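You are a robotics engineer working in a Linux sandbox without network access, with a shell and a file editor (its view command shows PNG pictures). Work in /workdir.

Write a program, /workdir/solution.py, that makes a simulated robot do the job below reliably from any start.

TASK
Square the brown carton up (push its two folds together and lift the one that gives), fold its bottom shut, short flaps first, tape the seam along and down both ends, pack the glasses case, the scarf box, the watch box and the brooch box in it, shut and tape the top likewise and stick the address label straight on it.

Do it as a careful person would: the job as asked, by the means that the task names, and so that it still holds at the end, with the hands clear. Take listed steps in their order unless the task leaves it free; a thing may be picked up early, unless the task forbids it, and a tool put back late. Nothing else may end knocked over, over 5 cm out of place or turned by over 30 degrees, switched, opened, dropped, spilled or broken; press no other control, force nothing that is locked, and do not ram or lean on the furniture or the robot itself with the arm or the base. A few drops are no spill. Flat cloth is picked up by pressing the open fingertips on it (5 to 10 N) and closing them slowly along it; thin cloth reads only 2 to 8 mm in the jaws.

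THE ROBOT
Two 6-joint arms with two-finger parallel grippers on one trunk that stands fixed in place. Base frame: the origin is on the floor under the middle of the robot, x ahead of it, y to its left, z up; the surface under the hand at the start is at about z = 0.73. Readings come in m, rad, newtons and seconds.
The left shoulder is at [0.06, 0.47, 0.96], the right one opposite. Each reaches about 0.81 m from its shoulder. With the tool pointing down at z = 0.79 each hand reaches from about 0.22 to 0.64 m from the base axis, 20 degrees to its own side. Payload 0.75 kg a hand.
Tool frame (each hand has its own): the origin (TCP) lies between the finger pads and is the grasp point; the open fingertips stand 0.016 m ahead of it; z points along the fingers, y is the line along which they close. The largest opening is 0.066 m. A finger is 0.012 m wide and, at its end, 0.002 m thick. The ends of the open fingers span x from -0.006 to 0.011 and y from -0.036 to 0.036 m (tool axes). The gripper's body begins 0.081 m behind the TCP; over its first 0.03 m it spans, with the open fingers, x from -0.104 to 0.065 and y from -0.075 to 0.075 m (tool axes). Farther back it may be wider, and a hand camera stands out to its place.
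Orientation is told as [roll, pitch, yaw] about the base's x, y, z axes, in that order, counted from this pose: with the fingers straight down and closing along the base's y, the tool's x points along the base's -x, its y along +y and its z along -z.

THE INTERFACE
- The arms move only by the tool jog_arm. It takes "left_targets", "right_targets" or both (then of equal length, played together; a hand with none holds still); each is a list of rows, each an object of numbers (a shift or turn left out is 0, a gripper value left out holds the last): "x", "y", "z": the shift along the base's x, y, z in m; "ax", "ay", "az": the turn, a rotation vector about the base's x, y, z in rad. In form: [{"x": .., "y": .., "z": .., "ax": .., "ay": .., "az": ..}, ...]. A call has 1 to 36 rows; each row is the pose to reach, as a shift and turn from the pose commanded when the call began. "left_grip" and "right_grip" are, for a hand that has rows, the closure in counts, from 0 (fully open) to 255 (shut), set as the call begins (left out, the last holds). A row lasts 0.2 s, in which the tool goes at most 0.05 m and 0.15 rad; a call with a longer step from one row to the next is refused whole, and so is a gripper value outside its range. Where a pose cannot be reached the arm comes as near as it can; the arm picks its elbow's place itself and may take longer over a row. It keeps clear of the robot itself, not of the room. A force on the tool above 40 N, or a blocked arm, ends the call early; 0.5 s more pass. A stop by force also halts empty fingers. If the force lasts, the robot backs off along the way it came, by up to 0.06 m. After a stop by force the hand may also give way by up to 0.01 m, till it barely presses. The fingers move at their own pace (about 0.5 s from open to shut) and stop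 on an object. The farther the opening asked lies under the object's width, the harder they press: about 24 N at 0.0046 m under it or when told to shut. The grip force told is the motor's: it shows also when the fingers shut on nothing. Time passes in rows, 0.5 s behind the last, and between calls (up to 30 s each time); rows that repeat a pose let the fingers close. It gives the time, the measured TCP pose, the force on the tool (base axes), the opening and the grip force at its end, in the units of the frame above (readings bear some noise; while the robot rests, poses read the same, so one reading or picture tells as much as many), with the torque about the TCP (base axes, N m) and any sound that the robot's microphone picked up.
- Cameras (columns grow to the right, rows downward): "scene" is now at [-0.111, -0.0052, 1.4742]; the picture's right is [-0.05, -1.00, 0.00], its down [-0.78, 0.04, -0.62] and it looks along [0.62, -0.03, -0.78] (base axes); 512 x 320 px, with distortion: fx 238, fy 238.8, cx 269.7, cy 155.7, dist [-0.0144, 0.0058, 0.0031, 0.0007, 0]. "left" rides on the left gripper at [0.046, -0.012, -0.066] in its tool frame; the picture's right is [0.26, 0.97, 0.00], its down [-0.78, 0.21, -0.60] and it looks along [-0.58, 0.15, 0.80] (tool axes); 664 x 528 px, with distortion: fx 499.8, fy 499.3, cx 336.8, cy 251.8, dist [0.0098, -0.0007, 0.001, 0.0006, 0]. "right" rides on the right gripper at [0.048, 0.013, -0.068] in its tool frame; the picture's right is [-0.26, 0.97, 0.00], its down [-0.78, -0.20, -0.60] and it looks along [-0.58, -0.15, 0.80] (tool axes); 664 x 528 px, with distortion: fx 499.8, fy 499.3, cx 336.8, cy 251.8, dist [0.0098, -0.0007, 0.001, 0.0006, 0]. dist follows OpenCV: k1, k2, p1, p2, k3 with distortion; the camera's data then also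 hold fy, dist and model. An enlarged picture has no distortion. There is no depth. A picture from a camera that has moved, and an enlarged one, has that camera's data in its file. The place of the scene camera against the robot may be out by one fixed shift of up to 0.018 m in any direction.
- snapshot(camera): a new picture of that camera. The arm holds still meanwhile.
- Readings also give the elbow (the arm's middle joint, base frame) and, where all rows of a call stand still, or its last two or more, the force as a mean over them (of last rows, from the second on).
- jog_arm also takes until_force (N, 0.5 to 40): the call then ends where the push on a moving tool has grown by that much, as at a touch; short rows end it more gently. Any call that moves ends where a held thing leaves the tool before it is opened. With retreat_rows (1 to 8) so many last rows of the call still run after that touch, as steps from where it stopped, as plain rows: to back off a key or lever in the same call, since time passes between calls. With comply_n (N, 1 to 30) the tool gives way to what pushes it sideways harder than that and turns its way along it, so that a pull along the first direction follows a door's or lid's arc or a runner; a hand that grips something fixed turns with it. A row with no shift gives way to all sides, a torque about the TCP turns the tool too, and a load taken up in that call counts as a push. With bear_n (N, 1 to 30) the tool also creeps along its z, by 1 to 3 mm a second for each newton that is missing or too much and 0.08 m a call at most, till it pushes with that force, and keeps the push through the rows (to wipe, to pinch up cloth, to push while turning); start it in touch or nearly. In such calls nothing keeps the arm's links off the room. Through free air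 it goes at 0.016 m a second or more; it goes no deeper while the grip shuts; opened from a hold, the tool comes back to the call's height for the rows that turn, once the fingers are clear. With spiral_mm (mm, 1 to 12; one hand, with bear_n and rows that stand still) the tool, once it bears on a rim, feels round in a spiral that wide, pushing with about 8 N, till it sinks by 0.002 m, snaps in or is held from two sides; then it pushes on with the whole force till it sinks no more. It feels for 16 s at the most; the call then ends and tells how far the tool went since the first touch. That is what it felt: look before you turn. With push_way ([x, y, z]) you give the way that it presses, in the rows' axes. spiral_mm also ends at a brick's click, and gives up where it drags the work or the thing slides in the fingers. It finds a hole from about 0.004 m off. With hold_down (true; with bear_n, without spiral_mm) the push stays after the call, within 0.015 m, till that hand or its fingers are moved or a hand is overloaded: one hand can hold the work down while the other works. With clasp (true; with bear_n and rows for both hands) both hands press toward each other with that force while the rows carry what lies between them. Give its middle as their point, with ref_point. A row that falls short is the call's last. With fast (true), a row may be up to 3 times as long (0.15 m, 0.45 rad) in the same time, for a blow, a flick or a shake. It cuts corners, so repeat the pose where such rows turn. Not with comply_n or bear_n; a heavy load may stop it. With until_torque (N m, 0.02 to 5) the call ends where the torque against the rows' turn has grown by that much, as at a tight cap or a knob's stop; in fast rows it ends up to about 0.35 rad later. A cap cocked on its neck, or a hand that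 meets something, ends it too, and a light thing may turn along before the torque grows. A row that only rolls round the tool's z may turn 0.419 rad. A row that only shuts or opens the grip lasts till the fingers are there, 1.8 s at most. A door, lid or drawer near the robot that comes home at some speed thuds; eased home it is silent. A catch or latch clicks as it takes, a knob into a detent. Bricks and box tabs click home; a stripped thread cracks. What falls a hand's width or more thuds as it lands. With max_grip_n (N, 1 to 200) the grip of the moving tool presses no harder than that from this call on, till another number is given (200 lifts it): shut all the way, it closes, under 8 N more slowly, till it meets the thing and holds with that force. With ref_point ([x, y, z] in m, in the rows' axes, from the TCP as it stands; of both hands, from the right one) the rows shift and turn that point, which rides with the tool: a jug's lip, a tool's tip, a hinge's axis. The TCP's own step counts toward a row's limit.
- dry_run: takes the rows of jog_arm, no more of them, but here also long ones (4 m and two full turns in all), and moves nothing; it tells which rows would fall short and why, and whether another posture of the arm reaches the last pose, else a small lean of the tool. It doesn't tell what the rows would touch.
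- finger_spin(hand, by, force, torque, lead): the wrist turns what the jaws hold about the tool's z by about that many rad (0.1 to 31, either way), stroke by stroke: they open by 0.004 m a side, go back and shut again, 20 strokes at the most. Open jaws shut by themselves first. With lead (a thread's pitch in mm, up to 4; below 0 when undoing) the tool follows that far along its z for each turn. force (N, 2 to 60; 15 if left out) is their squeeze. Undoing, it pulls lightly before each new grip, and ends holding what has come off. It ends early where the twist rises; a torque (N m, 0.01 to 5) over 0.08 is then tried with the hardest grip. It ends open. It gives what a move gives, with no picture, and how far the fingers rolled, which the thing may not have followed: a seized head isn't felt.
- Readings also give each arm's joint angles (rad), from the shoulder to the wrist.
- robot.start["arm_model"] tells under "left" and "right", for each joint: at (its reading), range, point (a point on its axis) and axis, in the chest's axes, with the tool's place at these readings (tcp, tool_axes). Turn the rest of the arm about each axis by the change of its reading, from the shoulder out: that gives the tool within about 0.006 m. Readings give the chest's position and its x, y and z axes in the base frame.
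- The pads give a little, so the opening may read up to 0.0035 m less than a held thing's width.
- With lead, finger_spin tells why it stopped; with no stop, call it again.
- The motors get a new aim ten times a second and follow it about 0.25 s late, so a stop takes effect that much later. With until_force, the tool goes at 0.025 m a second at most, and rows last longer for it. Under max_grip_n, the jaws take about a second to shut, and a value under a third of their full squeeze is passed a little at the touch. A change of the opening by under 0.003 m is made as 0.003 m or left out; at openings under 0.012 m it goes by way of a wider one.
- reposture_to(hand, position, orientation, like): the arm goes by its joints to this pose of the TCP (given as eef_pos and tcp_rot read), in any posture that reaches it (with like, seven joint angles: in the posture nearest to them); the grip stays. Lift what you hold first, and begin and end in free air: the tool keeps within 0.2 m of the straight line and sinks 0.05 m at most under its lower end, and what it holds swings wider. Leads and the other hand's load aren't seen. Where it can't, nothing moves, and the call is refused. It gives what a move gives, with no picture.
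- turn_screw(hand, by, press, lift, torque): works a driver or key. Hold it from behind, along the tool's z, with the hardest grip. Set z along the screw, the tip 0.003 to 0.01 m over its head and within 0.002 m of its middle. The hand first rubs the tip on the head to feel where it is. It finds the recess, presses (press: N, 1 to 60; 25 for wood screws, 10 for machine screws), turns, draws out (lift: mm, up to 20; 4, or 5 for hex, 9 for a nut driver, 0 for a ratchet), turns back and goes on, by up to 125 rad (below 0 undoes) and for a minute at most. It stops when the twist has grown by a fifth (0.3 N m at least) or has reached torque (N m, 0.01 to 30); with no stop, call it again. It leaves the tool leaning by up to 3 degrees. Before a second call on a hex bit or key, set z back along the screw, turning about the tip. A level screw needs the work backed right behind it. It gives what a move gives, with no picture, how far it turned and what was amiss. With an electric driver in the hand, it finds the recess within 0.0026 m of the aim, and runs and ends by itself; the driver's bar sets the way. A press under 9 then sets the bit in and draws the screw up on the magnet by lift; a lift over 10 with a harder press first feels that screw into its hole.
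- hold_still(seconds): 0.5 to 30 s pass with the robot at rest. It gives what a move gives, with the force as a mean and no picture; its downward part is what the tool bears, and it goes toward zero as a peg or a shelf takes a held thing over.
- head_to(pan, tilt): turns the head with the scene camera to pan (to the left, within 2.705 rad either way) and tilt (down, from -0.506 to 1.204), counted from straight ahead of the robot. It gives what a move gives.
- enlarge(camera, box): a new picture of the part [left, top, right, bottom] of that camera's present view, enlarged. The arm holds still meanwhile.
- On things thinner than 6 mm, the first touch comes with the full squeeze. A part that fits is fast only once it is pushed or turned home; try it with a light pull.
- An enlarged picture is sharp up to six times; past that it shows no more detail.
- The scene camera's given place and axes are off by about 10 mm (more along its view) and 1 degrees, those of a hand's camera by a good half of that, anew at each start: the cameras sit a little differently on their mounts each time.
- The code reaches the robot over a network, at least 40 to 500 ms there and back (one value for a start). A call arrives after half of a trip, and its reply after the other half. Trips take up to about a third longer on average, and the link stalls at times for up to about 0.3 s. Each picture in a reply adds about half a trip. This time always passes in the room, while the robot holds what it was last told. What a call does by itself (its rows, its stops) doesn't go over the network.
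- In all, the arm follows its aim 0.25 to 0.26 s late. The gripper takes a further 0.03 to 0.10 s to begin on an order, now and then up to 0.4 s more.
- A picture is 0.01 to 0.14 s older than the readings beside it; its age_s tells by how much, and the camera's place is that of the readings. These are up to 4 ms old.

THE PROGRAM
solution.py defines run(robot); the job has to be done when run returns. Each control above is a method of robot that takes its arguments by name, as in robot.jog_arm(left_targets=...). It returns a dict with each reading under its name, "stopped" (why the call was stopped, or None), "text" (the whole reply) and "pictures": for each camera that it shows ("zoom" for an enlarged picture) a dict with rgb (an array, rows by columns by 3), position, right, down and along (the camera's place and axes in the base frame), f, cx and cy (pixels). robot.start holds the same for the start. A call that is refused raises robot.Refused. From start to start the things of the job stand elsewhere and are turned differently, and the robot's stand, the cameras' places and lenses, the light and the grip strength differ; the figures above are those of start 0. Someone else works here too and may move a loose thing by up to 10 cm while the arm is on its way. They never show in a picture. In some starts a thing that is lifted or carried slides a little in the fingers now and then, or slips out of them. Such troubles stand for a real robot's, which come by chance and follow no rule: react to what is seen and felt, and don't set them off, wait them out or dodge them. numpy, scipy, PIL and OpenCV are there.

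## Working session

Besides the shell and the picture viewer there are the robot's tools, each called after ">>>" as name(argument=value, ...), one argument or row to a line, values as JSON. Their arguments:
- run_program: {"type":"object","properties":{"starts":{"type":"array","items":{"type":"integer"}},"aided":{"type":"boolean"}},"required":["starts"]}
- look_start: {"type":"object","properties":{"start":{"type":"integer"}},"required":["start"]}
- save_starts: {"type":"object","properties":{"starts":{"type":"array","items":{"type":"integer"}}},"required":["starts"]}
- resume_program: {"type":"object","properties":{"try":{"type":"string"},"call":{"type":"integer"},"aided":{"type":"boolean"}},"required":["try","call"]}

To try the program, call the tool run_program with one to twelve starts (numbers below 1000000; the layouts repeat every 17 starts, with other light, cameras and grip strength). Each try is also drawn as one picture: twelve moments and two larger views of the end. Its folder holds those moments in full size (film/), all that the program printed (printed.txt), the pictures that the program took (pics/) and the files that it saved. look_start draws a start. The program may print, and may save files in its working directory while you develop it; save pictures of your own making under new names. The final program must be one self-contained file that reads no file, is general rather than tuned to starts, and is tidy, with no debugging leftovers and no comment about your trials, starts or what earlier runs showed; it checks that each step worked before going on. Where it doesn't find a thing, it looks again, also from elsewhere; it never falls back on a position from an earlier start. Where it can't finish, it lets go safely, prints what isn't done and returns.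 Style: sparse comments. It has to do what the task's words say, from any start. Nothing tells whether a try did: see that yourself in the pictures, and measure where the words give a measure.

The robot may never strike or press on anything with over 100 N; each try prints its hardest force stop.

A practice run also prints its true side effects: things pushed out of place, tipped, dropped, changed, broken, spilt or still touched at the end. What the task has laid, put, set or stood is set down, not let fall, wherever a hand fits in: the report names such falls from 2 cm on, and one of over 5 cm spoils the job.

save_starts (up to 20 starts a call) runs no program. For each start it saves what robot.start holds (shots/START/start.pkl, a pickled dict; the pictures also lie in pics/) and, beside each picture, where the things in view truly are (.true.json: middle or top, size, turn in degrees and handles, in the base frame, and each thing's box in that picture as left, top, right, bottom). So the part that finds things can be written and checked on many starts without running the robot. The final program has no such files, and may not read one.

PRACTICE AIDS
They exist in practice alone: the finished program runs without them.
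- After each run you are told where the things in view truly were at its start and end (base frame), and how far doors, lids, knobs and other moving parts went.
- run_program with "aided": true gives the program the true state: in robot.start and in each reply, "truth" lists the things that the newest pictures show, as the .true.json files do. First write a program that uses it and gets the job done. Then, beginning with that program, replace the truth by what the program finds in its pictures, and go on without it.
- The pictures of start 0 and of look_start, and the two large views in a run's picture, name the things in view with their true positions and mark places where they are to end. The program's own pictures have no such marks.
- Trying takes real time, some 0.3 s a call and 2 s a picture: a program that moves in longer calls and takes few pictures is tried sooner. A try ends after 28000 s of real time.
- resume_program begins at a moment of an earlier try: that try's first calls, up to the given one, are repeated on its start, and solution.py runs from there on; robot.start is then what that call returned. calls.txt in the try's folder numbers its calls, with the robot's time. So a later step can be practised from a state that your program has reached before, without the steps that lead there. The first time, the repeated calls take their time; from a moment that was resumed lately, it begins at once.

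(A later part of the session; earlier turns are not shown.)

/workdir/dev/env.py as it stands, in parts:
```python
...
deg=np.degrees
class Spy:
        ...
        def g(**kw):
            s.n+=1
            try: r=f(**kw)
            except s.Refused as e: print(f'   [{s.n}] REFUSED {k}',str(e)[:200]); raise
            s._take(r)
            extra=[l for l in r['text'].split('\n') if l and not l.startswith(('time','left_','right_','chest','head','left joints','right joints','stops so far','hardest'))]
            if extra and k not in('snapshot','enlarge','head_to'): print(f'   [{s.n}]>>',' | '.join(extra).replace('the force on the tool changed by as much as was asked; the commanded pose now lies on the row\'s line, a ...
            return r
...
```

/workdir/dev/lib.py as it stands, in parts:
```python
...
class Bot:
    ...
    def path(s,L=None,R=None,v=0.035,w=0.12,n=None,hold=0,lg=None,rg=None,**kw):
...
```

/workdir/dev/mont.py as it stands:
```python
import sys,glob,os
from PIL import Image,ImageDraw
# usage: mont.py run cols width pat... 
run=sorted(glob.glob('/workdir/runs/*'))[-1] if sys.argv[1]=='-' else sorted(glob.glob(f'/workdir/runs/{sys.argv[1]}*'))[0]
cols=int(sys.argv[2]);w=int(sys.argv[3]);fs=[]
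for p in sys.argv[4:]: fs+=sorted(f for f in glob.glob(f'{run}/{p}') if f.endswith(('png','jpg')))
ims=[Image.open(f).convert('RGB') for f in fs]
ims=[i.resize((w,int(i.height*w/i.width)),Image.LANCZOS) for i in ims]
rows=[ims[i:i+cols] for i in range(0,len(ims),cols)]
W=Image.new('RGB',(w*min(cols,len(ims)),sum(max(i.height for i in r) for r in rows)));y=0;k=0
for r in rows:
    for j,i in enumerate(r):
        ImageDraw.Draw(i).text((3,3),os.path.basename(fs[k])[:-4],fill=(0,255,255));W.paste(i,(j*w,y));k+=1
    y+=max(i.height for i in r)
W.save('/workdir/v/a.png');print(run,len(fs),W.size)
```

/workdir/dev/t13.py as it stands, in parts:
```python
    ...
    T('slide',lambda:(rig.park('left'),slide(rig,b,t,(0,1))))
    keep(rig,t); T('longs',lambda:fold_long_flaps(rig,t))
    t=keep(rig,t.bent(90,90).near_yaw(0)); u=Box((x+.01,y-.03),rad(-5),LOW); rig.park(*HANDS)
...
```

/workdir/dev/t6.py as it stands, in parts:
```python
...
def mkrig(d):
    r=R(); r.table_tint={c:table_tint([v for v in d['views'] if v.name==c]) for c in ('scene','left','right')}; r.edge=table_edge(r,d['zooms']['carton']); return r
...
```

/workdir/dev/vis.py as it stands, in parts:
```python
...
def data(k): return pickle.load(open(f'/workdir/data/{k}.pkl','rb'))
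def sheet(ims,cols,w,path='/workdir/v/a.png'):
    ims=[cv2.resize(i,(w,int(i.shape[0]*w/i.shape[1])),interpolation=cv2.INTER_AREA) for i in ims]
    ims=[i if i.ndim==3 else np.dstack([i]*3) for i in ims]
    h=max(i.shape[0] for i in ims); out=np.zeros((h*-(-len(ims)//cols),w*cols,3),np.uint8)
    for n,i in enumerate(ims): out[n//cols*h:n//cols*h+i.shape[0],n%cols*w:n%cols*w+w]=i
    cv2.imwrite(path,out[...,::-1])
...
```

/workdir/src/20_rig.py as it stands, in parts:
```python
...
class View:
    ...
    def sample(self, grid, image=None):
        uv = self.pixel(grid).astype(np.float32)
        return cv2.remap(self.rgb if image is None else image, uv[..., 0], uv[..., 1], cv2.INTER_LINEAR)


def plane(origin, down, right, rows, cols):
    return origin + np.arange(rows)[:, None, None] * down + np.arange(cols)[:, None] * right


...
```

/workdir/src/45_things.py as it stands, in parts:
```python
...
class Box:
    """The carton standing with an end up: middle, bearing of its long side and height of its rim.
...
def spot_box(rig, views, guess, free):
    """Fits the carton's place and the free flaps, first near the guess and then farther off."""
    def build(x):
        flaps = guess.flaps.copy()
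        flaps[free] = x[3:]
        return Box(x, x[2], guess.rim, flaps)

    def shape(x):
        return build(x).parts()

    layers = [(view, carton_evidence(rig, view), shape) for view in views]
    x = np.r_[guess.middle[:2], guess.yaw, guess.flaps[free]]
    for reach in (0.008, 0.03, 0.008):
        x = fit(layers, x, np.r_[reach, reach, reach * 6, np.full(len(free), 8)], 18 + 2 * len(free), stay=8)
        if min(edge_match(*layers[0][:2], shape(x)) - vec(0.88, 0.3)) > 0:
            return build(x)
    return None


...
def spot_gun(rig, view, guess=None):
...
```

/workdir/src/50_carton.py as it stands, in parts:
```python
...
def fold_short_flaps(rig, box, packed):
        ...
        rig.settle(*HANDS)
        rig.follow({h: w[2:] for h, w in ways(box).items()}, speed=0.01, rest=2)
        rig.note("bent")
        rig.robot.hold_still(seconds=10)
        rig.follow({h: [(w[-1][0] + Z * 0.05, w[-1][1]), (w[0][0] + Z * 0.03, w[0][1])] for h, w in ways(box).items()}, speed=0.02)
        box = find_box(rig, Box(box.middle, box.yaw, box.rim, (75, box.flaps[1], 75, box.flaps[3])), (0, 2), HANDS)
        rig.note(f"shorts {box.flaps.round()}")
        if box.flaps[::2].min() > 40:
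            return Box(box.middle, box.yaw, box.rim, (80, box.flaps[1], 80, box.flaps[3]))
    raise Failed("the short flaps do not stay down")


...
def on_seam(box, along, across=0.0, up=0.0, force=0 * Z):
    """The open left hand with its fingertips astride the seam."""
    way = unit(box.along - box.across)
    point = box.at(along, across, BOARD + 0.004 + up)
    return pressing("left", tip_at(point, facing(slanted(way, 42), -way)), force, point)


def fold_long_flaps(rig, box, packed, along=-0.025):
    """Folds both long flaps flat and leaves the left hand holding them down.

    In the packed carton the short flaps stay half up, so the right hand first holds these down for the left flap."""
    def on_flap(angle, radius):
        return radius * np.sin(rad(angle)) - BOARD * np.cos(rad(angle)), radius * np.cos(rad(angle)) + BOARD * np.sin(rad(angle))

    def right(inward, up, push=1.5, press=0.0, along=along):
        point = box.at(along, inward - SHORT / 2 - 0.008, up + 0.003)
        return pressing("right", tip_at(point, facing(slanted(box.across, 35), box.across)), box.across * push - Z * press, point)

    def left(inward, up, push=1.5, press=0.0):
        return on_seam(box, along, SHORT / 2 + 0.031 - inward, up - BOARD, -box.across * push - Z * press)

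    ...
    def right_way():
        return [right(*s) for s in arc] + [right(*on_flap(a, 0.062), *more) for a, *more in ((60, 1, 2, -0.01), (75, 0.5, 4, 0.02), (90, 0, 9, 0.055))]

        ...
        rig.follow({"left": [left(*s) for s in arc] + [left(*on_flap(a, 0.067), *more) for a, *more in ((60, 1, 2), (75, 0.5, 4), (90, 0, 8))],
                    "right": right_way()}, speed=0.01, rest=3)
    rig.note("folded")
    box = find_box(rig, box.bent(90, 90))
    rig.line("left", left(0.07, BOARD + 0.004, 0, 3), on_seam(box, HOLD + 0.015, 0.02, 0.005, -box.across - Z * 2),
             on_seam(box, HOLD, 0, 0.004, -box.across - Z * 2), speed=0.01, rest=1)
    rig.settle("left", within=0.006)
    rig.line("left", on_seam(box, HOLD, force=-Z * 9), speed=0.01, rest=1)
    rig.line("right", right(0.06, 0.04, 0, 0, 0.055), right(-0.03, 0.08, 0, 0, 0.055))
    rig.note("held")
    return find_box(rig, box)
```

View /workdir/v/a.png

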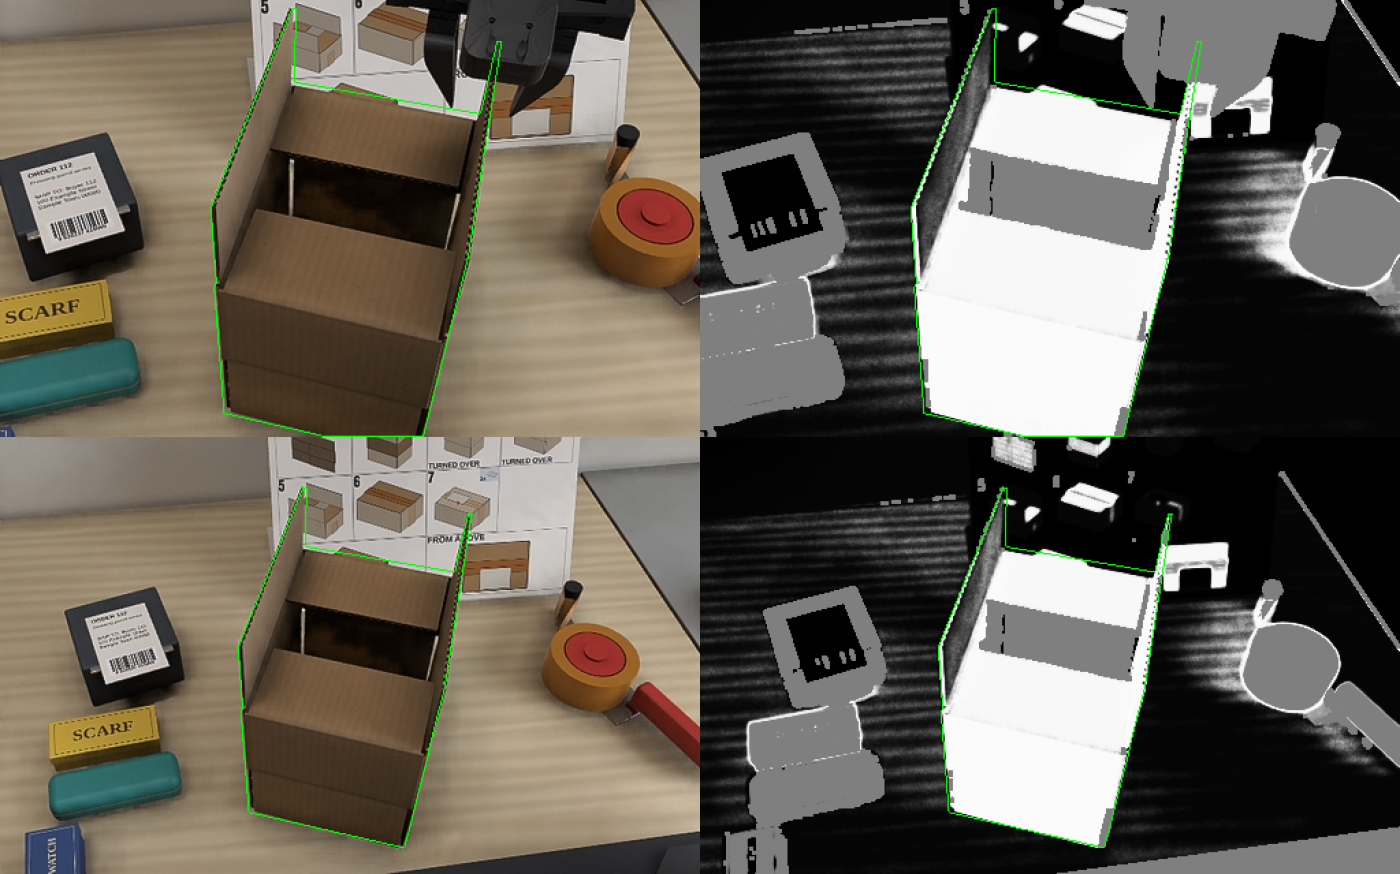

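```bash
cd /workdir && python3 - <<'E'
p='src/45_things.py'; s=open(p).read()
s=s.replace("vec(0.88, 0.3)","vec(0.83, 0.3)"); open(p,'w').write(s)
p='src/50_carton.py'; s=open(p).read()
s=s.replace("return Box(box.middle, box.yaw, box.rim, (80, box.flaps[1], 80, box.flaps[3]))","return Box(box.middle, box.yaw, box.rim, np.where((1, 0, 1, 0), 78 if packed else 88, box.flaps))"); open(p,'w').write(s)
E
cat src/60_tape.py
```

```text
# Taping. The gun's axes: u from handle to roller, v toward the roll, w along the roller; its origin is in the roller.

ROLLER = 0.0125
GUN_GRIP = vec(-0.193, 0.034, -0.009)
GUN_DROOP = rad(45)
GUN_BALLS = vec((0, 0, 0, 0.03), (-0.05, 0.02, 0, 0.03), (-0.108, 0.06, 0, 0.06), (-0.2, 0.034, 0, 0.022), (-0.28, 0.034, 0, 0.022))


def hold_gun(rig, origin, axes):
    rig.gun = origin, axes
    rig.load["right"] = [np.c_[origin + GUN_BALLS[:, :3] @ axes.T, GUN_BALLS[:, 3]]]
    rig.weight["right"] = 3.0, origin + axes @ vec(-0.12, 0.05, 0)


def gun_grasp(origin, yaw):
    """The hand on the lying gun's handle, and lifted off it."""
    point = origin + rz(yaw) @ GUN_GRIP
    return roomiest("right", [[(point + Z * up, rz(yaw + rad(skew) + np.pi) @ DOWN) for up in (0, 0.15)] for skew in (0, -4, 4, -8, 8)], 0.12)


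def gun_arc(origin, yaw):
    """The hand on the gun's handle, from lying flat to raised about the nose, and lifted off."""
    (p, R), _ = gun_grasp(origin, yaw)
    nose = origin + rz(yaw) @ vec(0.005, 0, -0.029)
    way = [(nose + turn(heading(yaw + np.pi / 2) * rad(a)) @ (p - nose), R) for a in (0, 7, 15, 25, 35, 45)]
    return way + [(way[-1][0] + Z * 0.04, R)]


def fetch_gun(rig, origin, yaw):
    """In a light grip the gun's nose stays down as the handle is raised, until the handle rests against the gripper's body."""
    way = gun_arc(origin, yaw)
    p, R = way[0]
    rig.go("right", (p + Z * 0.08, R), grip=0.055)
    rig.line("right", (p + Z * 0.015, R), speed=0.02)
    rig.settle("right")
    rig.line("right", way[0], speed=0.01)
    rig.grip("right", 0, rest=6, max_grip_n=12)
    print(rig.now["right_grip_force"], rig.width("right"))
    rig.weight["right"] = 1.5, np.zeros(3)
    rig.line("right", *way[1:-1], (way[-2][0] + Z * 0.008, R), speed=0.012)
    rig.grip("right", 0, rest=6, max_grip_n=200)
    print(rig.now["right_grip_force"], rig.width("right"))
    axes = ry(-GUN_DROOP) @ DOWN @ rz(np.pi)
    hold_gun(rig, axes.T @ -GUN_GRIP, axes.T)
    rig.line("right", way[-1], speed=0.02)


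def rolling(rig, box, along, up, pitch, twist=0.0, ahead=0.0, press=0.0):
    """The roller's axis across the seam and the gun's nose down by pitch, when its load twists it in the jaws."""
    u = box.along * np.cos(rad(pitch)) - Z * np.sin(rad(pitch))
    axes, point = np.c_[u, np.cross(-box.across, u), -box.across], box.at(along, 0, up)
    grip, axes = point + axes @ GUN_GRIP, axes @ rz(-rad(twist))
    R = axes @ rig.gun[1].T
    return pressing("right", (grip - axes @ GUN_GRIP - R @ rig.gun[0], R), box.along * ahead - Z * press, point)


def beside_seam(box, along, up=0.0, force=0 * Z):
    """The open left hand with both fingertips on the left flap, out of the gun's way."""
    way = unit(box.along * 0.3 - box.across)
    R = facing(way * np.sin(rad(45)) - Z * np.cos(rad(45)), way)
    point = box.at(along, 0.062, BOARD + 0.004 + up)
    return pressing("left", tip_at(point, R), force, point)


def tape_seam(rig, box):
    """Rolls up the far end, along the seam and down the near end, and cuts. The left hand holds the flaps until the tape does."""
    end, top = LONG / 2 + BOARD + ROLLER, BOARD + ROLLER

    def roll(*steps, speed=0.007, **options):
        rig.line("right", *[rolling(rig, box, *s) for s in steps], speed=speed, swing=0.06, **options)
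        rig.note("roll", 3)
        gshow(rig, box)

    rig.go("right", rolling(rig, box, 0.16, 0.05, 90), pace=0.6)
    measure_hold(rig)
    box = find_box(rig, box)
    box = Box(box.middle + box.across * BIAS, box.yaw, box.rim)
    roll((end + 0.025, 0.03, 90), (end + 0.025, -0.055, 90), speed=0.015)
    rig.settle("right")
    roll((end, -0.055, 90), (end, -0.055, 90, 2, -3.5), (end, -0.03, 90, 2, -3.5), (end, -0.005, 90, 2, -3), speed=0.005)
    roll((end, 0.008, 90, 2, -2), (end, top + 0.002, 90, 2, -1, -1), (end - 0.015, top + 0.002, 90, 2), (end - 0.025, top, 88, 2, -1, 4),
         speed=0.005)
    roll((0.03, top, 80, 2, -1, 4))
    rig.line("left", on_seam(box, HOLD), on_seam(box, HOLD - 0.01, 0.02, 0.03), on_seam(box, HOLD - 0.03, 0.1, 0.05), speed=0.02)
    rig.go("left", beside_seam(box, 0, 0.04))
    rig.settle("left")
    rig.line("left", beside_seam(box, 0), beside_seam(box, 0, force=-Z * 9), speed=0.01)
    roll((-0.03, top, 60, 2, -1, 4), (-0.1, top, 35, 2, -1, 4))
    roll((0.01 - end, top, 33, 3, -1, 3), (-end - 0.012, top, 30, 3), (-end - 0.012, -0.008, 30), (-end, -0.008, 30, -1, 4), speed=0.005)
    roll((-end, -0.05, 30, -1, 4, 1), speed=0.005)
    roll((-end, -0.05, 50, -2, 4, 1), speed=0.005)
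    roll((-end - 0.04, -0.045, 50), (-end - 0.05, 0.06, 50), speed=0.015)
    rig.line("left", beside_seam(box, 0), beside_seam(box, 0, 0.05))


def put_gun_back(rig, origin, yaw):
    """Sets the sunken nose down first and lays the handle down round it."""
    way = gun_arc(origin, yaw)[::-1]
    rig.go("right", way[0], pace=0.6)
    rig.line("right", way[1], speed=0.01)
    rig.weight["right"] = 0.0, np.zeros(3)
    rig.line("right", *way[2:], speed=0.01, rest=1, max_grip_n=12)
    rig.grip("right", 0.05, max_grip_n=200)
    rig.load["right"] = ()
    rig.shift("right", Z * 0.08, speed=0.02)
```

>>> resume_program(
  try="075_start1",
  call=110,
  aided=true,
)

```text
start 1: the program ran to its end; ended at 276 s after 18 calls; force stops 0; side effects: carton back bottom is still touched; carton front bottom is still touched; picture: runs/076_start1/film.png
truly, at the start (base frame, m): brown carton middle [0.437, -0.145, 0.732], turned -90.0 degrees; glasses case middle [0.403, 0.105, 0.748], turned -89.0 degrees; brown carton inside top [0.392, -0.145, 0.818], turned -90.0 degrees; scarf box middle [0.487, 0.105, 0.745], turned -92.0 degrees; watch box middle [0.303, 0.233, 0.75], turned -132.0 degrees; brooch box middle [0.282, 0.145, 0.744], turned -100.0 degrees; address label middle [0.6, 0.115, 0.805], turned -90.0 degrees; brown carton back bottom flap middle [0.343, -0.315, 0.742], turned to 0.0 degrees (shut 90.0, open 0.0); brown carton back wall middle [0.437, -0.315, 0.742], turned to 178.0 degrees (shut 90.0, open 0.0); brown carton front bottom flap middle [0.343, -0.145, 0.732], turned to 0.0 degrees (shut 90.0, open 0.0); brown carton left bottom flap middle [0.347, -0.11, 0.739], turned to 0.0 degrees (shut 90.0, open 0.0); brown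 carton left wall middle [0.437, -0.11, 0.739], turned to 2.0 degrees (shut 90.0, open 0.0); brown carton back top flap middle [0.531, -0.315, 0.742], turned to 0.0 degrees (shut 90.0, open 0.0); brown carton front top flap middle [0.531, -0.145, 0.732], turned to 0.0 degrees (shut 90.0, open 0.0); brown carton left top flap middle [0.527, -0.11, 0.739], turned to 0.0 degrees (shut 90.0, open 0.0); red tape gun middle [0.451, -0.566, 0.759], turned 10.0 degrees
truly, at the end (base frame, m): brown carton middle [0.398, -0.26, 0.866], turned -23.0 degrees; glasses case middle [0.403, 0.105, 0.748], turned -89.0 degrees; brown carton inside top [0.433, -0.18, 0.911], turned -23.0 degrees; scarf box middle [0.487, 0.105, 0.745], turned -92.0 degrees; watch box middle [0.303, 0.233, 0.75], turned -132.0 degrees; brooch box middle [0.282, 0.145, 0.744], turned -100.0 degrees; address label middle [0.6, 0.115, 0.805], turned -90.0 degrees; brown carton left bottom flap middle [0.358, -0.147, 0.913], turned to 90.0 degrees (shut 90.0, open 0.0); brown carton left wall middle [0.318, -0.131, 0.866], turned to 92.1 degrees (shut 90.0, open 0.0); brown carton front bottom flap middle [0.415, -0.22, 0.917], turned to 90.3 degrees (shut 90.0, open 0.0); brown carton back bottom flap middle [0.444, -0.138, 0.917], turned to 90.3 degrees (shut 90.0, open 0.0); brown carton back wall middle [0.461, -0.098, 0.866], turned to 87.9 degrees (shut 90.0, open 0.0); brown carton right bottom flap middle [0.501, -0.212, 0.913], turned to 90.0 degrees (shut 90.0, open 0.0); brown carton left top flap middle [0.318, -0.131, 0.777], turned to 0.0 degrees (shut 90.0, open 0.0); brown carton front top flap middle [0.398, -0.26, 0.773], turned to -0.0 degrees (shut 90.0, open 0.0); brown carton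 back top flap middle [0.461, -0.099, 0.773], turned to 1.4 degrees (shut 90.0, open 0.0)
truly, parts that move: brown carton back bottom flap turns from 90 (shut) to 0 (open) degrees: 0 at the start, -1.4 to 90.3 on the way, 90.3 at the end; brown carton back wall turns from 90 (shut) to 0 (open) degrees: 178 at the start, 45 to 178 on the way, 87.9 at the end; brown carton front bottom flap turns from 90 (shut) to 0 (open) degrees: 0 at the start, -1.5 to 90.3 on the way, 90.3 at the end; brown carton left bottom flap turns from 90 (shut) to 0 (open) degrees: 0 at the start, 0 to 147.9 on the way, 90 at the end; brown carton left wall turns from 90 (shut) to 0 (open) degrees: 2 at the start, 2 to 135 on the way, 92.1 at the end; brown carton back top flap turns from 90 (shut) to 0 (open) degrees: 0 at the start, -1.3 to 2.3 on the way, 1.4 at the end; brown carton front top flap turns from 90 (shut) to 0 (open) degrees: 0 at the start, -0.9 to 2.6 on the way, -0 at the end; brown carton left top flap turns from 90 (shut) to 0 (open) degrees: 0 at the start, 0 to 0 on the way, 0 at the end
resumed, mismatch 0.2
   fit [ 0.403 -0.176] -22 [80.  0. 80.  0.] [0.929 0.807]
folded: c=[ 0.425 -0.175  0.866] long=[-0.93  0.37  0.  ] up=[-0.  0. -1.] wall 92 B 90 90 90 90 T 0 ? -1 2
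   fit [ 0.424 -0.174] -23 [90. 90. 90. 90.] [0.949 0.638]
held: c=[ 0.43  -0.179  0.866] long=[-0.92  0.38 -0.  ] up=[ 0. -0. -1.] wall 92 B 90 ? 90 90 T 0 -0 0 1
   fit [ 0.429 -0.177] -23 [90. 90. 90. 90.] [0.939 0.627]
MARK longs cpu 1 call 128 t=275.6
```

```bash
cd /workdir && python3 - <<'E'
p='src/50_carton.py'; s=open(p).read()
s=s.replace("def fold_long_flaps(rig, box, packed, along=-0.025):","def fold_long_flaps(rig, box, packed, along=0.025):")
s=s.replace("def right(inward, up, push=1.5, press=0.0, along=along):","def right(inward, up, push=1.5, press=0.0):")
s=s.replace("((60, 1, 2, -0.01), (75, 0.5, 4, 0.02), (90, 0, 9, 0.055))","((60, 1, 2), (75, 0.5, 4), (90, 0, 9))")
s=s.replace("right(0.06, 0.04, 0, 0, 0.055), right(-0.03, 0.08, 0, 0, 0.055)","right(0.06, 0.04, 0), right(-0.03, 0.08, 0)")
s=s.replace("return on_seam(box, along, SHORT / 2 + 0.031","return on_seam(box, along + 0.01, SHORT / 2 + 0.031")
open(p,'w').write(s)
E
sed -i 's/fold_long_flaps(rig,t))$/fold_long_flaps(rig,t,t.rim<.9))/' dev/t13.py; python3 dev/t13.py | grep longs; ls runs/061*/pics | grep png | tr '\n' ' '; grep "gun" runs/061*/printed.txt | cut -c1-150
```

```text
   longs    L 0.11@held | R 0.53@folded | gap 43 | room 127 l:mast@held
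   longs    L 0.16@left flat | R 0.23@wedged | gap -11 | room 86 l:platform@held
   longs    L 0.18@held | R 0.50@folded | gap 43 | room 110 l:platform@held
   longs    L 0.21@left flat | R 0.26@left half | gap -9 | room 60 l:platform@held
   longs    L 0.07@folded | R 0.55@folded | gap 43 | room 136 l:mast@held
   longs    L 0.14@left flat | R 0.06@wedged | gap -12 | room 82 l:watch box@folded
486_zoom.png 497_zoom.png 498_zoom.png 500_zoom.png 506_zoom.png 508_zoom.png 510_zoom.png 519_zoom.png 521_zoom.png 524_zoom.png 526_zoom.png 528_zoom.png 539_zoom.png    gun  roller [158.   3. -54.] pitch 91 w [-0.01 -1.    0.  ] inhand [150.  19. 126.] [-1.3 45.6 -3.1]
   gun  roller [135.  -1.   2.] pitch 90 w [ 0.04 -1.   -0.01] inhand [151.  14. 124.] [-1.8 45.2 -4.4]
   gun  roller [100.  -3.  15.] pitch 91 w [ 0.01 -1.    0.01] inhand [150.  17. 126.] [-1.5 45.8 -3.5]
   gun  roller [19. -4. 15.] pitch 82 w [ 0.   -1.    0.01] inhand [151.  16. 125.] [-1.6 45.6 -3.8]
   gun  roller [-106.   -1.   14.] pitch 37 w [ 0.01 -1.    0.02] inhand [153.  19. 125.] [-1.6 45.1 -3.8]
   gun  roller [-138.  -12.  -13.] pitch 35 w [-0.07 -1.    0.02] inhand [160.  43. 114.] [ 1.3 41.7  3.3]
   gun  roller [-139.  -13.  -62.] pitch 36 w [-0.08 -1.    0.01] inhand [159.  45. 115.] [ 1.5 42.2  3.9]
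   gun  roller [-141.  -16.  -54.] pitch 54 w [-0.07 -1.    0.04] inhand [160.  46. 112.] [ 1.5 41.5  3.8]
   gun  roller [-207.  -11.   55.] pitch 57 w [-0.04 -1.    0.04] inhand [159.  45. 111.] [ 1.4 41.6  3.7]
MARK gun back call 469 t=1058.7
```

```bash
cd /workdir && python3 dev/mont.py 061 3 530 pics/497_zoom.png pics/50[068]_zoom.png pics/51*_zoom.png pics/52[168]_zoom.png pics/539_zoom.png
```

```text
/workdir/runs/061_start1 10 (1590, 1324)
```

View /workdir/v/a.png

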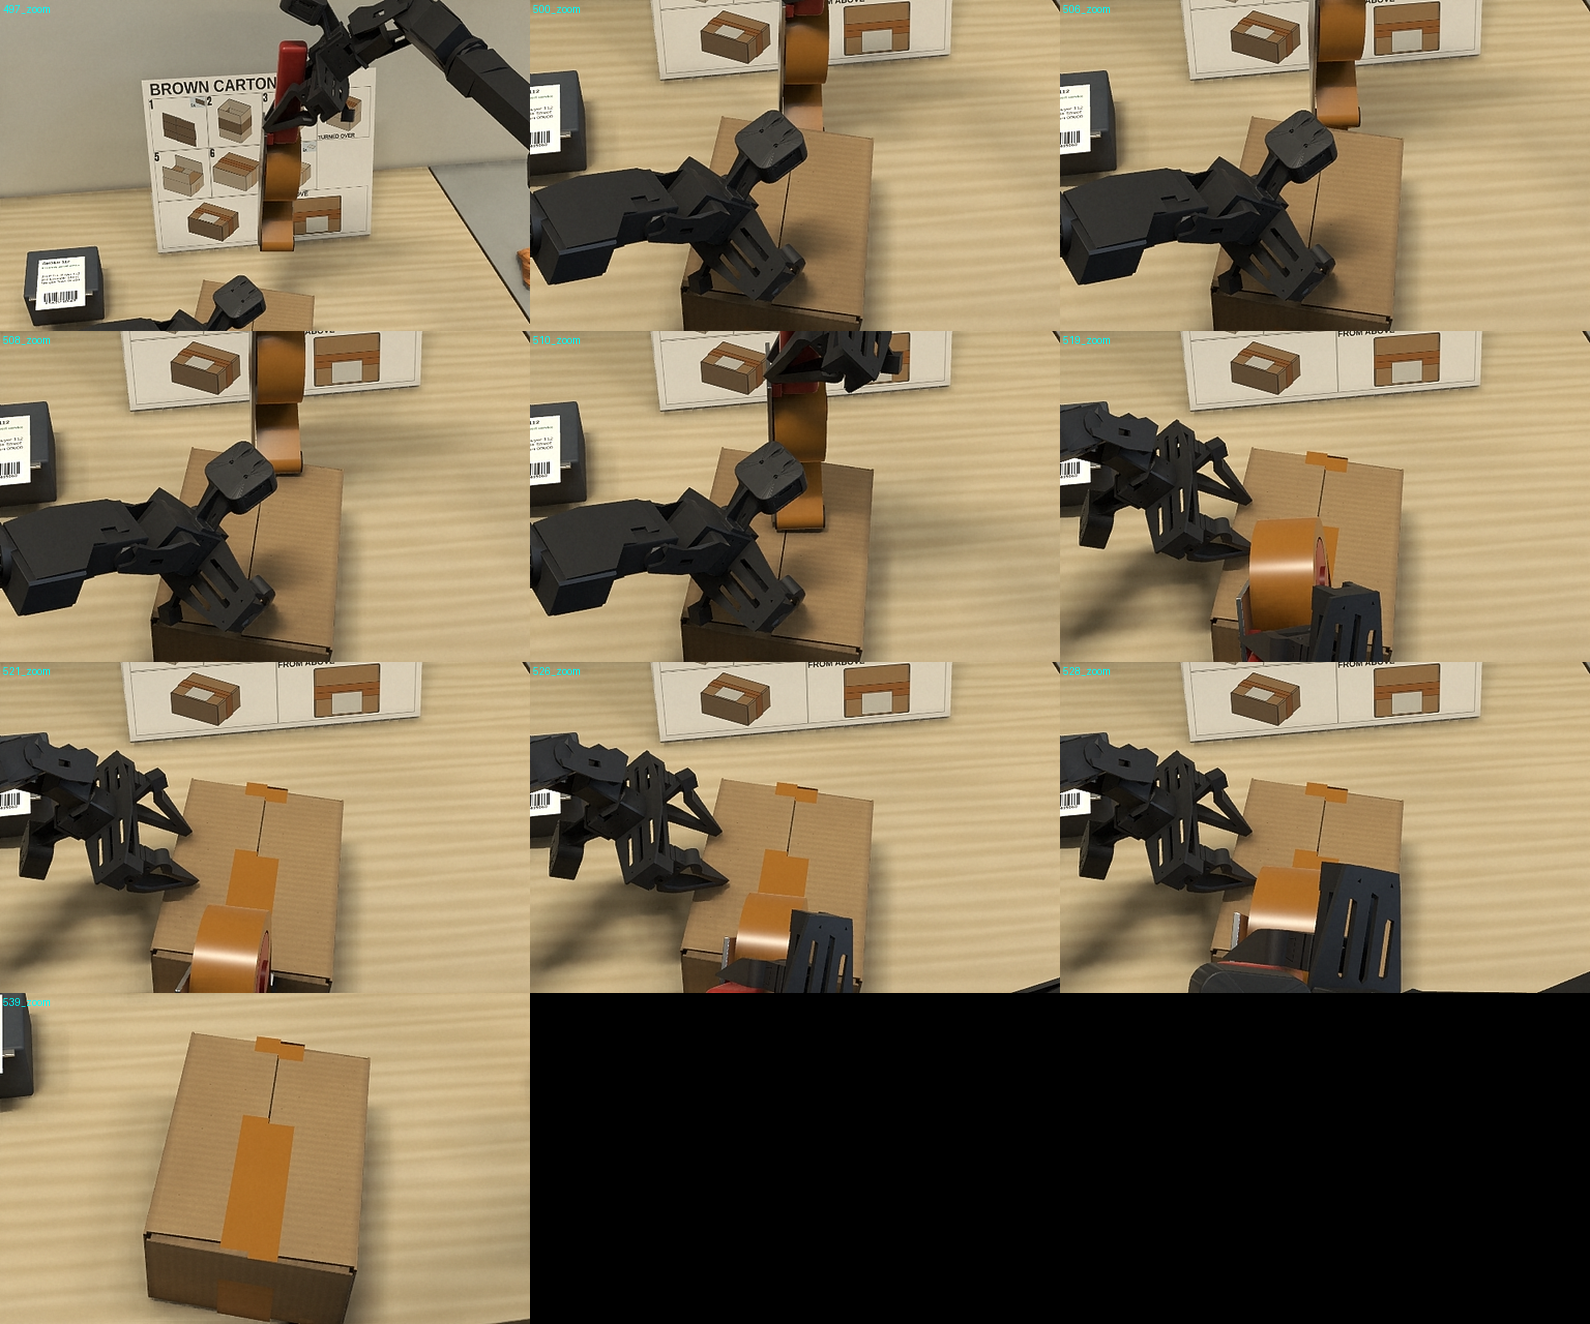

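```bash
cd /workdir; cat > /tmp/a.py <<'E'
import sys; sys.path.insert(0,'/workdir/dev')
from vis import *
from t6 import mkrig
ims=[]
for k in (1,3,7):
    d=data(k); r=mkrig(d); v=d['zooms']['gun']; v.shares=None; g=spot_gun(r,v); print(g.origin,deg(g.yaw),d['truth']['red tape gun'] if k==1 else '')
    R=rz(g.yaw); s=0.0005
    grid=plane(g.origin+R@vec(-0.13,0.12,0.0245),-R[:,1]*s,R[:,0]*s,300,340); im=cv2.resize(v.sample(grid),None,fx=1.5,fy=1.5)
    P=lambda u,w:(int((u+.13)/s*1.5),int((.12-w)/s*1.5))
    cv2.circle(im,P(0,0),int(.0125/s*1.5),(0,255,0),1); cv2.circle(im,P(-.108,.058),int(.051/s*1.5),(0,255,0),1); cv2.circle(im,P(-.011,.025),2,(0,255,255),1); ims.append(im)
sheet(ims,3,510)
E
python3 /tmp/a.py
```

```text
[ 0.595 -0.586  0.759] 9.705694858046067 {'name': 'red tape gun', 'centre': [0.451, -0.566, 0.759], 'size': [0.307, 0.125, 0.058], 'yaw': 10.0, 'tilt': 0, 'foot_top_z': [0.73, 0.788], 'handles': [[0.362, -0.599, 0.759]]}
[ 0.644 -0.588  0.759] 9.743877516833612 
[ 0.575 -0.514  0.759] 20.61882911900293 
```

View /workdir/v/a.png

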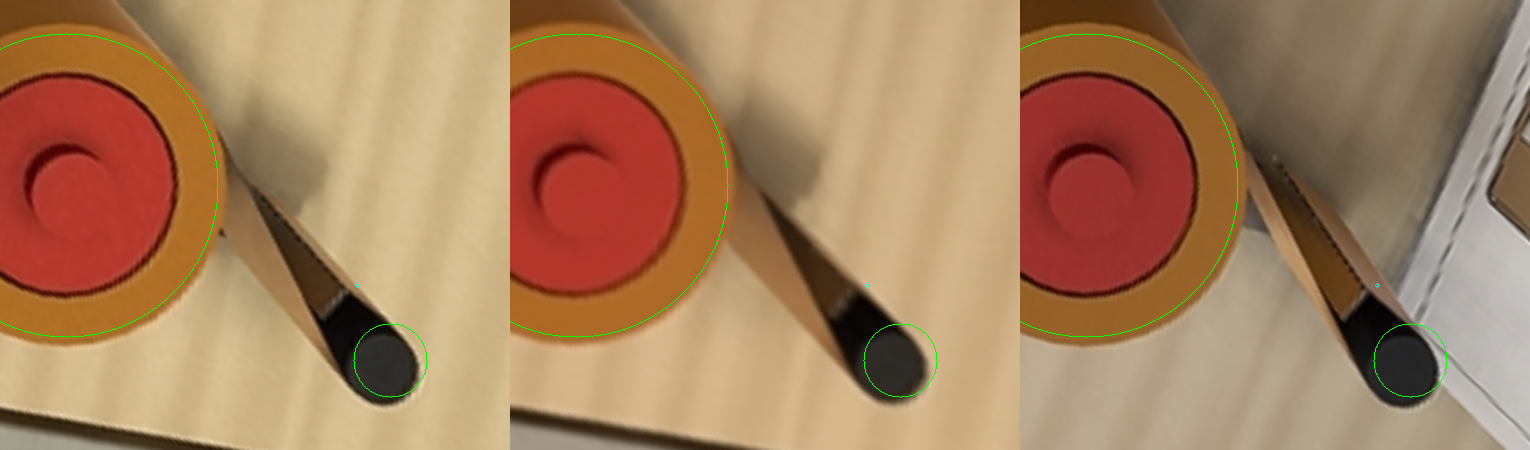

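```bash
cd /workdir && grep -h "heard" runs/061*/printed.txt runs/044*/printed.txt | cut -c1-220; python3 - <<'E'
import pickle
s=pickle.load(open('/workdir/shots/1/start.pkl','rb')); print([k for k in s])
E
python3 - <<'E'
from PIL import Image; import glob
print(Image.open('/workdir/runs/061_start1/pics/500_zoom.png').size)
E
cat src/70_pack.py src/80_label.py
```

```text
   [435]>> heard: rip, snap, rip, rip
   [437]>> heard: rip
   [439]>> heard: snap
   [447]>> heard: rip, rip, rip, rip
   [448]>> heard: rip
   [450]>> heard: rip
   [454]>> heard: snap
   [159]>> heard: snap
['stopped', 'text', 'time', 'left_eef_pos', 'left_tcp_rot', 'left_force', 'left_torque', 'left_gripper_width', 'left_grip_force', 'left_joint angles', 'left_elbow', 'right_eef_pos', 'right_tcp_rot', 'right_force', 'right_torque', 'right_gripper_width', 'right_grip_force', 'right_joint angles', 'right_elbow', 'chest position', 'chest axes', 'head pan, tilt', 'pictures', 'arm_model']
(512, 320)


# Packing

SLOTS = {"glasses case": (-0.035, 0.034), "scarf box": (-0.042, -0.034), "watch box": (0.07, -0.034), "brooch box": (0.078, 0.034)}
ITEM_GRIP = 8
FLOOR = TABLE + 2 * BOARD


class OldItem:
    def outline(self, grow=0.0):
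        u, v = np.meshgrid(np.linspace(-1, 1, 7) * (self.length / 2 + grow), np.linspace(-1, 1, 3) * (self.width / 2 + grow))
        return self.middle + u.reshape(-1, 1) * heading(self.yaw) + v.reshape(-1, 1) * heading(self.yaw + np.pi / 2)

    def grasp(self, turned, tilt, offset=0.0, skew=0.0, roll=0.0):
        """The hand on it, leaning by tilt toward its camera's side. Skew and roll go when the jaws shut."""
        R = rz(self.yaw + turned + skew + np.pi) @ DOWN @ ry(tilt) @ rx(roll)
        pad = self.middle + heading(self.yaw + turned) * offset + Z * (self.height - 0.012)
        return pad - 0.008 * R[:, 2], R

    def holds(self, tilts, loose):
        turns = np.arange(0, 2 * np.pi, np.pi / 2 if self.length == self.width else np.pi)
        misfits = [(0, 0, 0)]
        if loose:
            misfits = [(o, rad(s), rad(r)) for o in ((0, -0.02, 0.02, -0.04, 0.04) if self.length > 0.1 else (0,))
                       for s in (0, -12, 12) for r in (0, -7, 7, -13, 13)]
        return sorted(((t, rad(a), *m) for t in turns for a in tilts for m in misfits),
                      key=lambda h: abs(h[1]) + 15 * abs(h[2]) + 2 * abs(h[3]) + 3 * abs(h[4]))


def fits(hand, pose, blocks, margin=0.003):
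    """Whether the hand can come straight down to this pose."""
    if min(slack(hand, (pose[0] + Z * up, pose[1])) for up in (0, 0.07)) < 0.06:
        return False
    centres, radii = balls(hand, inverse(hand, *pose))
    centres = np.vstack([pose[0] + HAND_POINTS[:, :3] @ pose[1].T, centres[0, len(HAND_BALLS):]])
    return gap_to_blocks(centres, np.r_[HAND_POINTS[:, 3], radii[len(HAND_BALLS):]], blocks) > margin


def packing_hold(item, blocks):
    holds = item.holds((0, 10, 20), False)[::1 if item.length > 0.1 else -1]
    return next((h for h in holds if fits("right", item.grasp(*h), blocks)), None)


def relay(item, blocks, later, edge):
    """A hand, its hold and a free place for the item, from where the right hand can pack it among the later blocks."""
    places = [Item(item.name, (x, y), a) for x in np.arange(edge + 0.035, 0.47, 0.02) for y in np.arange(-0.02, 0.17, 0.02)
              for a in np.arange(0, np.pi, np.pi / 8)]
    places.sort(key=lambda p: norm((p.middle - vec(edge + 0.06, 0.06, TABLE)) * (1, 0.7, 0)))
    standing = [b for b in blocks + later if b[5] > TABLE]
    places = [p for p in places if p.outline()[:, 0].min() > edge - 0.02 and gap_to_blocks(p.outline(), 0.014, standing) > 0]
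    good = {}
    for loose in (False, True):
        for hand in HANDS:
            for hold in item.holds((0, 10, -10, 20, -20, 30, -30, -40), loose):
                if not fits(hand, item.grasp(*hold), blocks, 0.003 - 0.004 * loose):
                    continue
                for k, place in enumerate(places):
                    if k not in good:
                        good[k] = packing_hold(place, later) is not None
                    for flip in (0, np.pi) if good[k] else ():
                        if fits(hand, place.grasp(hold[0] + flip, *hold[1:3]), blocks):
                            return hand, hold, Item(item.name, place.middle, place.yaw + flip)
    return None


def corners_in_hand(item, hold):
    p, R = item.grasp(*hold[:3])
    low = item.outline()[[0, 6, 14, 20]]
    return (np.vstack([low, low + Z * item.height]) - p) @ R


def slot_pose(box, item, hold):
    """The hand leans away from the walls: the long things go to the near end and the small ones to the far end."""
    along, across = SLOTS[item.name]
    small = along > 0
    R = turn(box.along * rad(12) * np.sign(across)) @ rz(box.yaw + np.pi * small) @ DOWN @ ry(max(hold[1], rad(21) * small))
    corners = corners_in_hand(item, hold) @ R.T
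    point = box.at(along, across) - corners.mean(0)
    return vec(point[0], point[1], FLOOR + 0.004 - corners[:, 2].min()), R


def take(rig, hand, item, hold):
    p, R = item.grasp(*hold)
    rig.go(hand, (p + Z * 0.07, R), grip=FULL)
    rig.line(hand, (p + Z * 0.03, R), speed=0.02)
    rig.settle(hand, within=0.0015)
    rig.line(hand, (p + Z * 0.01, R), speed=0.01)
    rig.note("touch")
    rig.line(hand, (p, R), speed=0.01)
    rig.grip(hand, 0, rest=8, max_grip_n=ITEM_GRIP)
    rig.note("gripped")
    corners = corners_in_hand(item, hold)
    middles = [corners[[0, 2, 4, 6]].mean(0), corners.mean(0), corners[[1, 3, 5, 7]].mean(0)]
    rig.load[hand] = [np.c_[middles, np.full(3, 0.03)]]
    rig.line(hand, (p + Z * 0.07, R), speed=0.015)
    rig.note("lifted")


def let_go(rig, hand, item):
    rig.grip(hand, min(item.width + 0.009, FULL), rest=3)
    rig.load[hand] = ()


def put_down(rig, hand, place, hold):
    p, R = place.grasp(*hold[:3])
    rig.go(hand, (p + Z * 0.07, R), pace=0.7)
    rig.line(hand, (p + Z * 0.015, R), speed=0.015)
    rig.settle(hand)
    rig.line(hand, (p + Z * 0.001, R), speed=0.008)
    let_go(rig, hand, place)
    rig.line(hand, (p + Z * 0.07, R), speed=0.02)


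def put_in(rig, box, item, hold):
    p, R = slot_pose(box, item, hold)
    middle = box.at(-0.1 * 0 + 0.6 * SLOTS[item.name][0], 0.3 * SLOTS[item.name][1])
    high = vec(p[0], p[1], 0) + middle - box.at(*SLOTS[item.name]) + Z * (box.rim + FLAP + 0.06), R
    rig.go("right", high, pace=0.7)
    rig.settle("right")
    rig.line("right", (high[0] - Z * 0.09, R), (p + Z * 0.05, R), speed=0.015)
    rig.settle("right")
    rig.line("right", (p, R), speed=0.008, rest=1)
    rig.note("in")
    let_go(rig, "right", item)
    rig.note("released")
    rig.line("right", (p + Z * 0.04, R), (high[0] - Z * 0.09, R), high, speed=0.02)


def pack(rig, box, fixed, edge):
    left = set(SIZES)
    while left:
        items = find_items(rig, left)
        rig.blocks.update(box.splayed())

        def blocks(name):
            return list(ROOM.values()) + fixed + list(box.splayed().values()) + [i.block() for n, i in items.items() if n != name]

        order = sorted(items.values(), key=lambda i: norm(i.middle - vec(edge + 0.04, 0.05, TABLE)))
        item = next((i for i in order if packing_hold(i, blocks(i.name))), None)
        if item:
            hold = packing_hold(item, blocks(item.name))
            print("pack", item.name, np.degrees(hold))
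            rig.park("left")
            take(rig, "right", item, hold)
            box = find_box(rig, box)
            put_in(rig, box, item, hold)
            left.discard(item.name)
            rig.park("right")
            continue
        item, plan = next(((i, plan) for i in order if (plan := relay(i, blocks(i.name), blocks(i.name), edge))), (None, None))
        if not plan:
            raise Failed("no way to take the " + " or the ".join(left))
        hand, hold, place = plan
        print("relay", item.name, hand, np.degrees(hold), place.middle, np.degrees(place.yaw))
        take(rig, hand, item, hold)
        put_down(rig, hand, place, hold)
        rig.park(hand)
    return box


# Labelling

LABEL = 0.114, 0.076
LABEL_HEIGHT = 0.805
LABEL_ASIDE = 0.04


def label_pinch(middle, yaw, skew, back=0.0, up=0.0, pitch=28):
    """The left hand with its jaws over and under the near end of a level label, whose cross axis stays level in them."""
    R = rz(yaw) @ ry(rad(pitch)) @ rz(skew) @ facing(X, Y)
    p, R = tip_at(middle - heading(yaw) * (LABEL[0] / 2 - 0.013 + back) + Z * up, R)
    return p - R[:, 0] * 0.0025, R


def stick_label(rig, box, middle, yaw):
    target = box.at(0, LABEL_ASIDE, BOARD)
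    skew = max(rad(np.arange(-25, 6, 5)), key=lambda s: min(slack("left", label_pinch(*at, s, back, up)) for at in ((middle, yaw), (target, box.yaw))
                                                            for back, up in ((0, 0), (0.05, 0), (0, 0.1))))
    print("skew", np.degrees(skew))

    def take(*a, **k):
        return label_pinch(middle, yaw, skew, *a, **k)

    def lay(*a, **k):
        return label_pinch(target, box.yaw, skew, *a, **k)

    def press(along, up, force=0.0):
        point = target + box.along * along + Z * up
        return pressing("right", tip_at(point, facing(-Z, -box.along)), -Z * force, point)

    rig.go("left", take(0.05, 0.005), grip=0.03)
    rig.line("left", take(0.025, -0.002), speed=0.02)
    rig.settle("left", within=0.001)
    rig.line("left", take(0, -0.002), speed=0.01, rest=1)
    rig.grip("left", 0, rest=5, max_grip_n=200)
    lshow(rig, "shut")
    rig.line("left", take(0, 0.03), take(0.01, 0.1), speed=0.01)
    lshow(rig, "up")
    rig.go("left", lay(-0.028, 0.1), pace=0.6)
    rig.peer("right", target + Z * 0.03, [target - box.across * 0.2 + box.along * 0.04 + Z * 0.08])
    rig.line("left", lay(-0.028, 0.075), speed=0.01)
    rig.settle("left", within=0.001)
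    for step in ((-0.026, 0.062), (-0.016, 0.045), (-0.005, 0.025), (0, 0.008)):
        rig.line("left", lay(*step), speed=0.005, rest=1)
        rig.look("right")
        lshow(rig, str(step))
    mark(rig, "label laid")
    rig.go("right", press(0.04, 0.04), grip=0.045)
    rig.settle("right")
    rig.line("right", press(0.04, 0), press(0.04, 0, 6), speed=0.008, rest=3)
    lshow(rig, "pressed")
    rig.line("left", lay(0, 0.012), grip=0.008, rest=3)
    lshow(rig, "opened")
    rig.line("left", lay(0.03, 0.012), speed=0.005, rest=1)
    lshow(rig, "out")
    rig.line("left", lay(0.05, 0.06), speed=0.02)
    rig.park("left")
    for along in (0.02, 0, -0.02, -0.04):
        rig.line("right", press(along + 0.02, 0.008), press(along, 0.008), press(along, 0), press(along, 0, 6), speed=0.01, rest=2)
        lshow(rig, "press", "right")
    rig.line("right", press(-0.04, 0), press(-0.04, 0.06), speed=0.02)
    rig.park("right")
    rig.zoom(target, 5)
```

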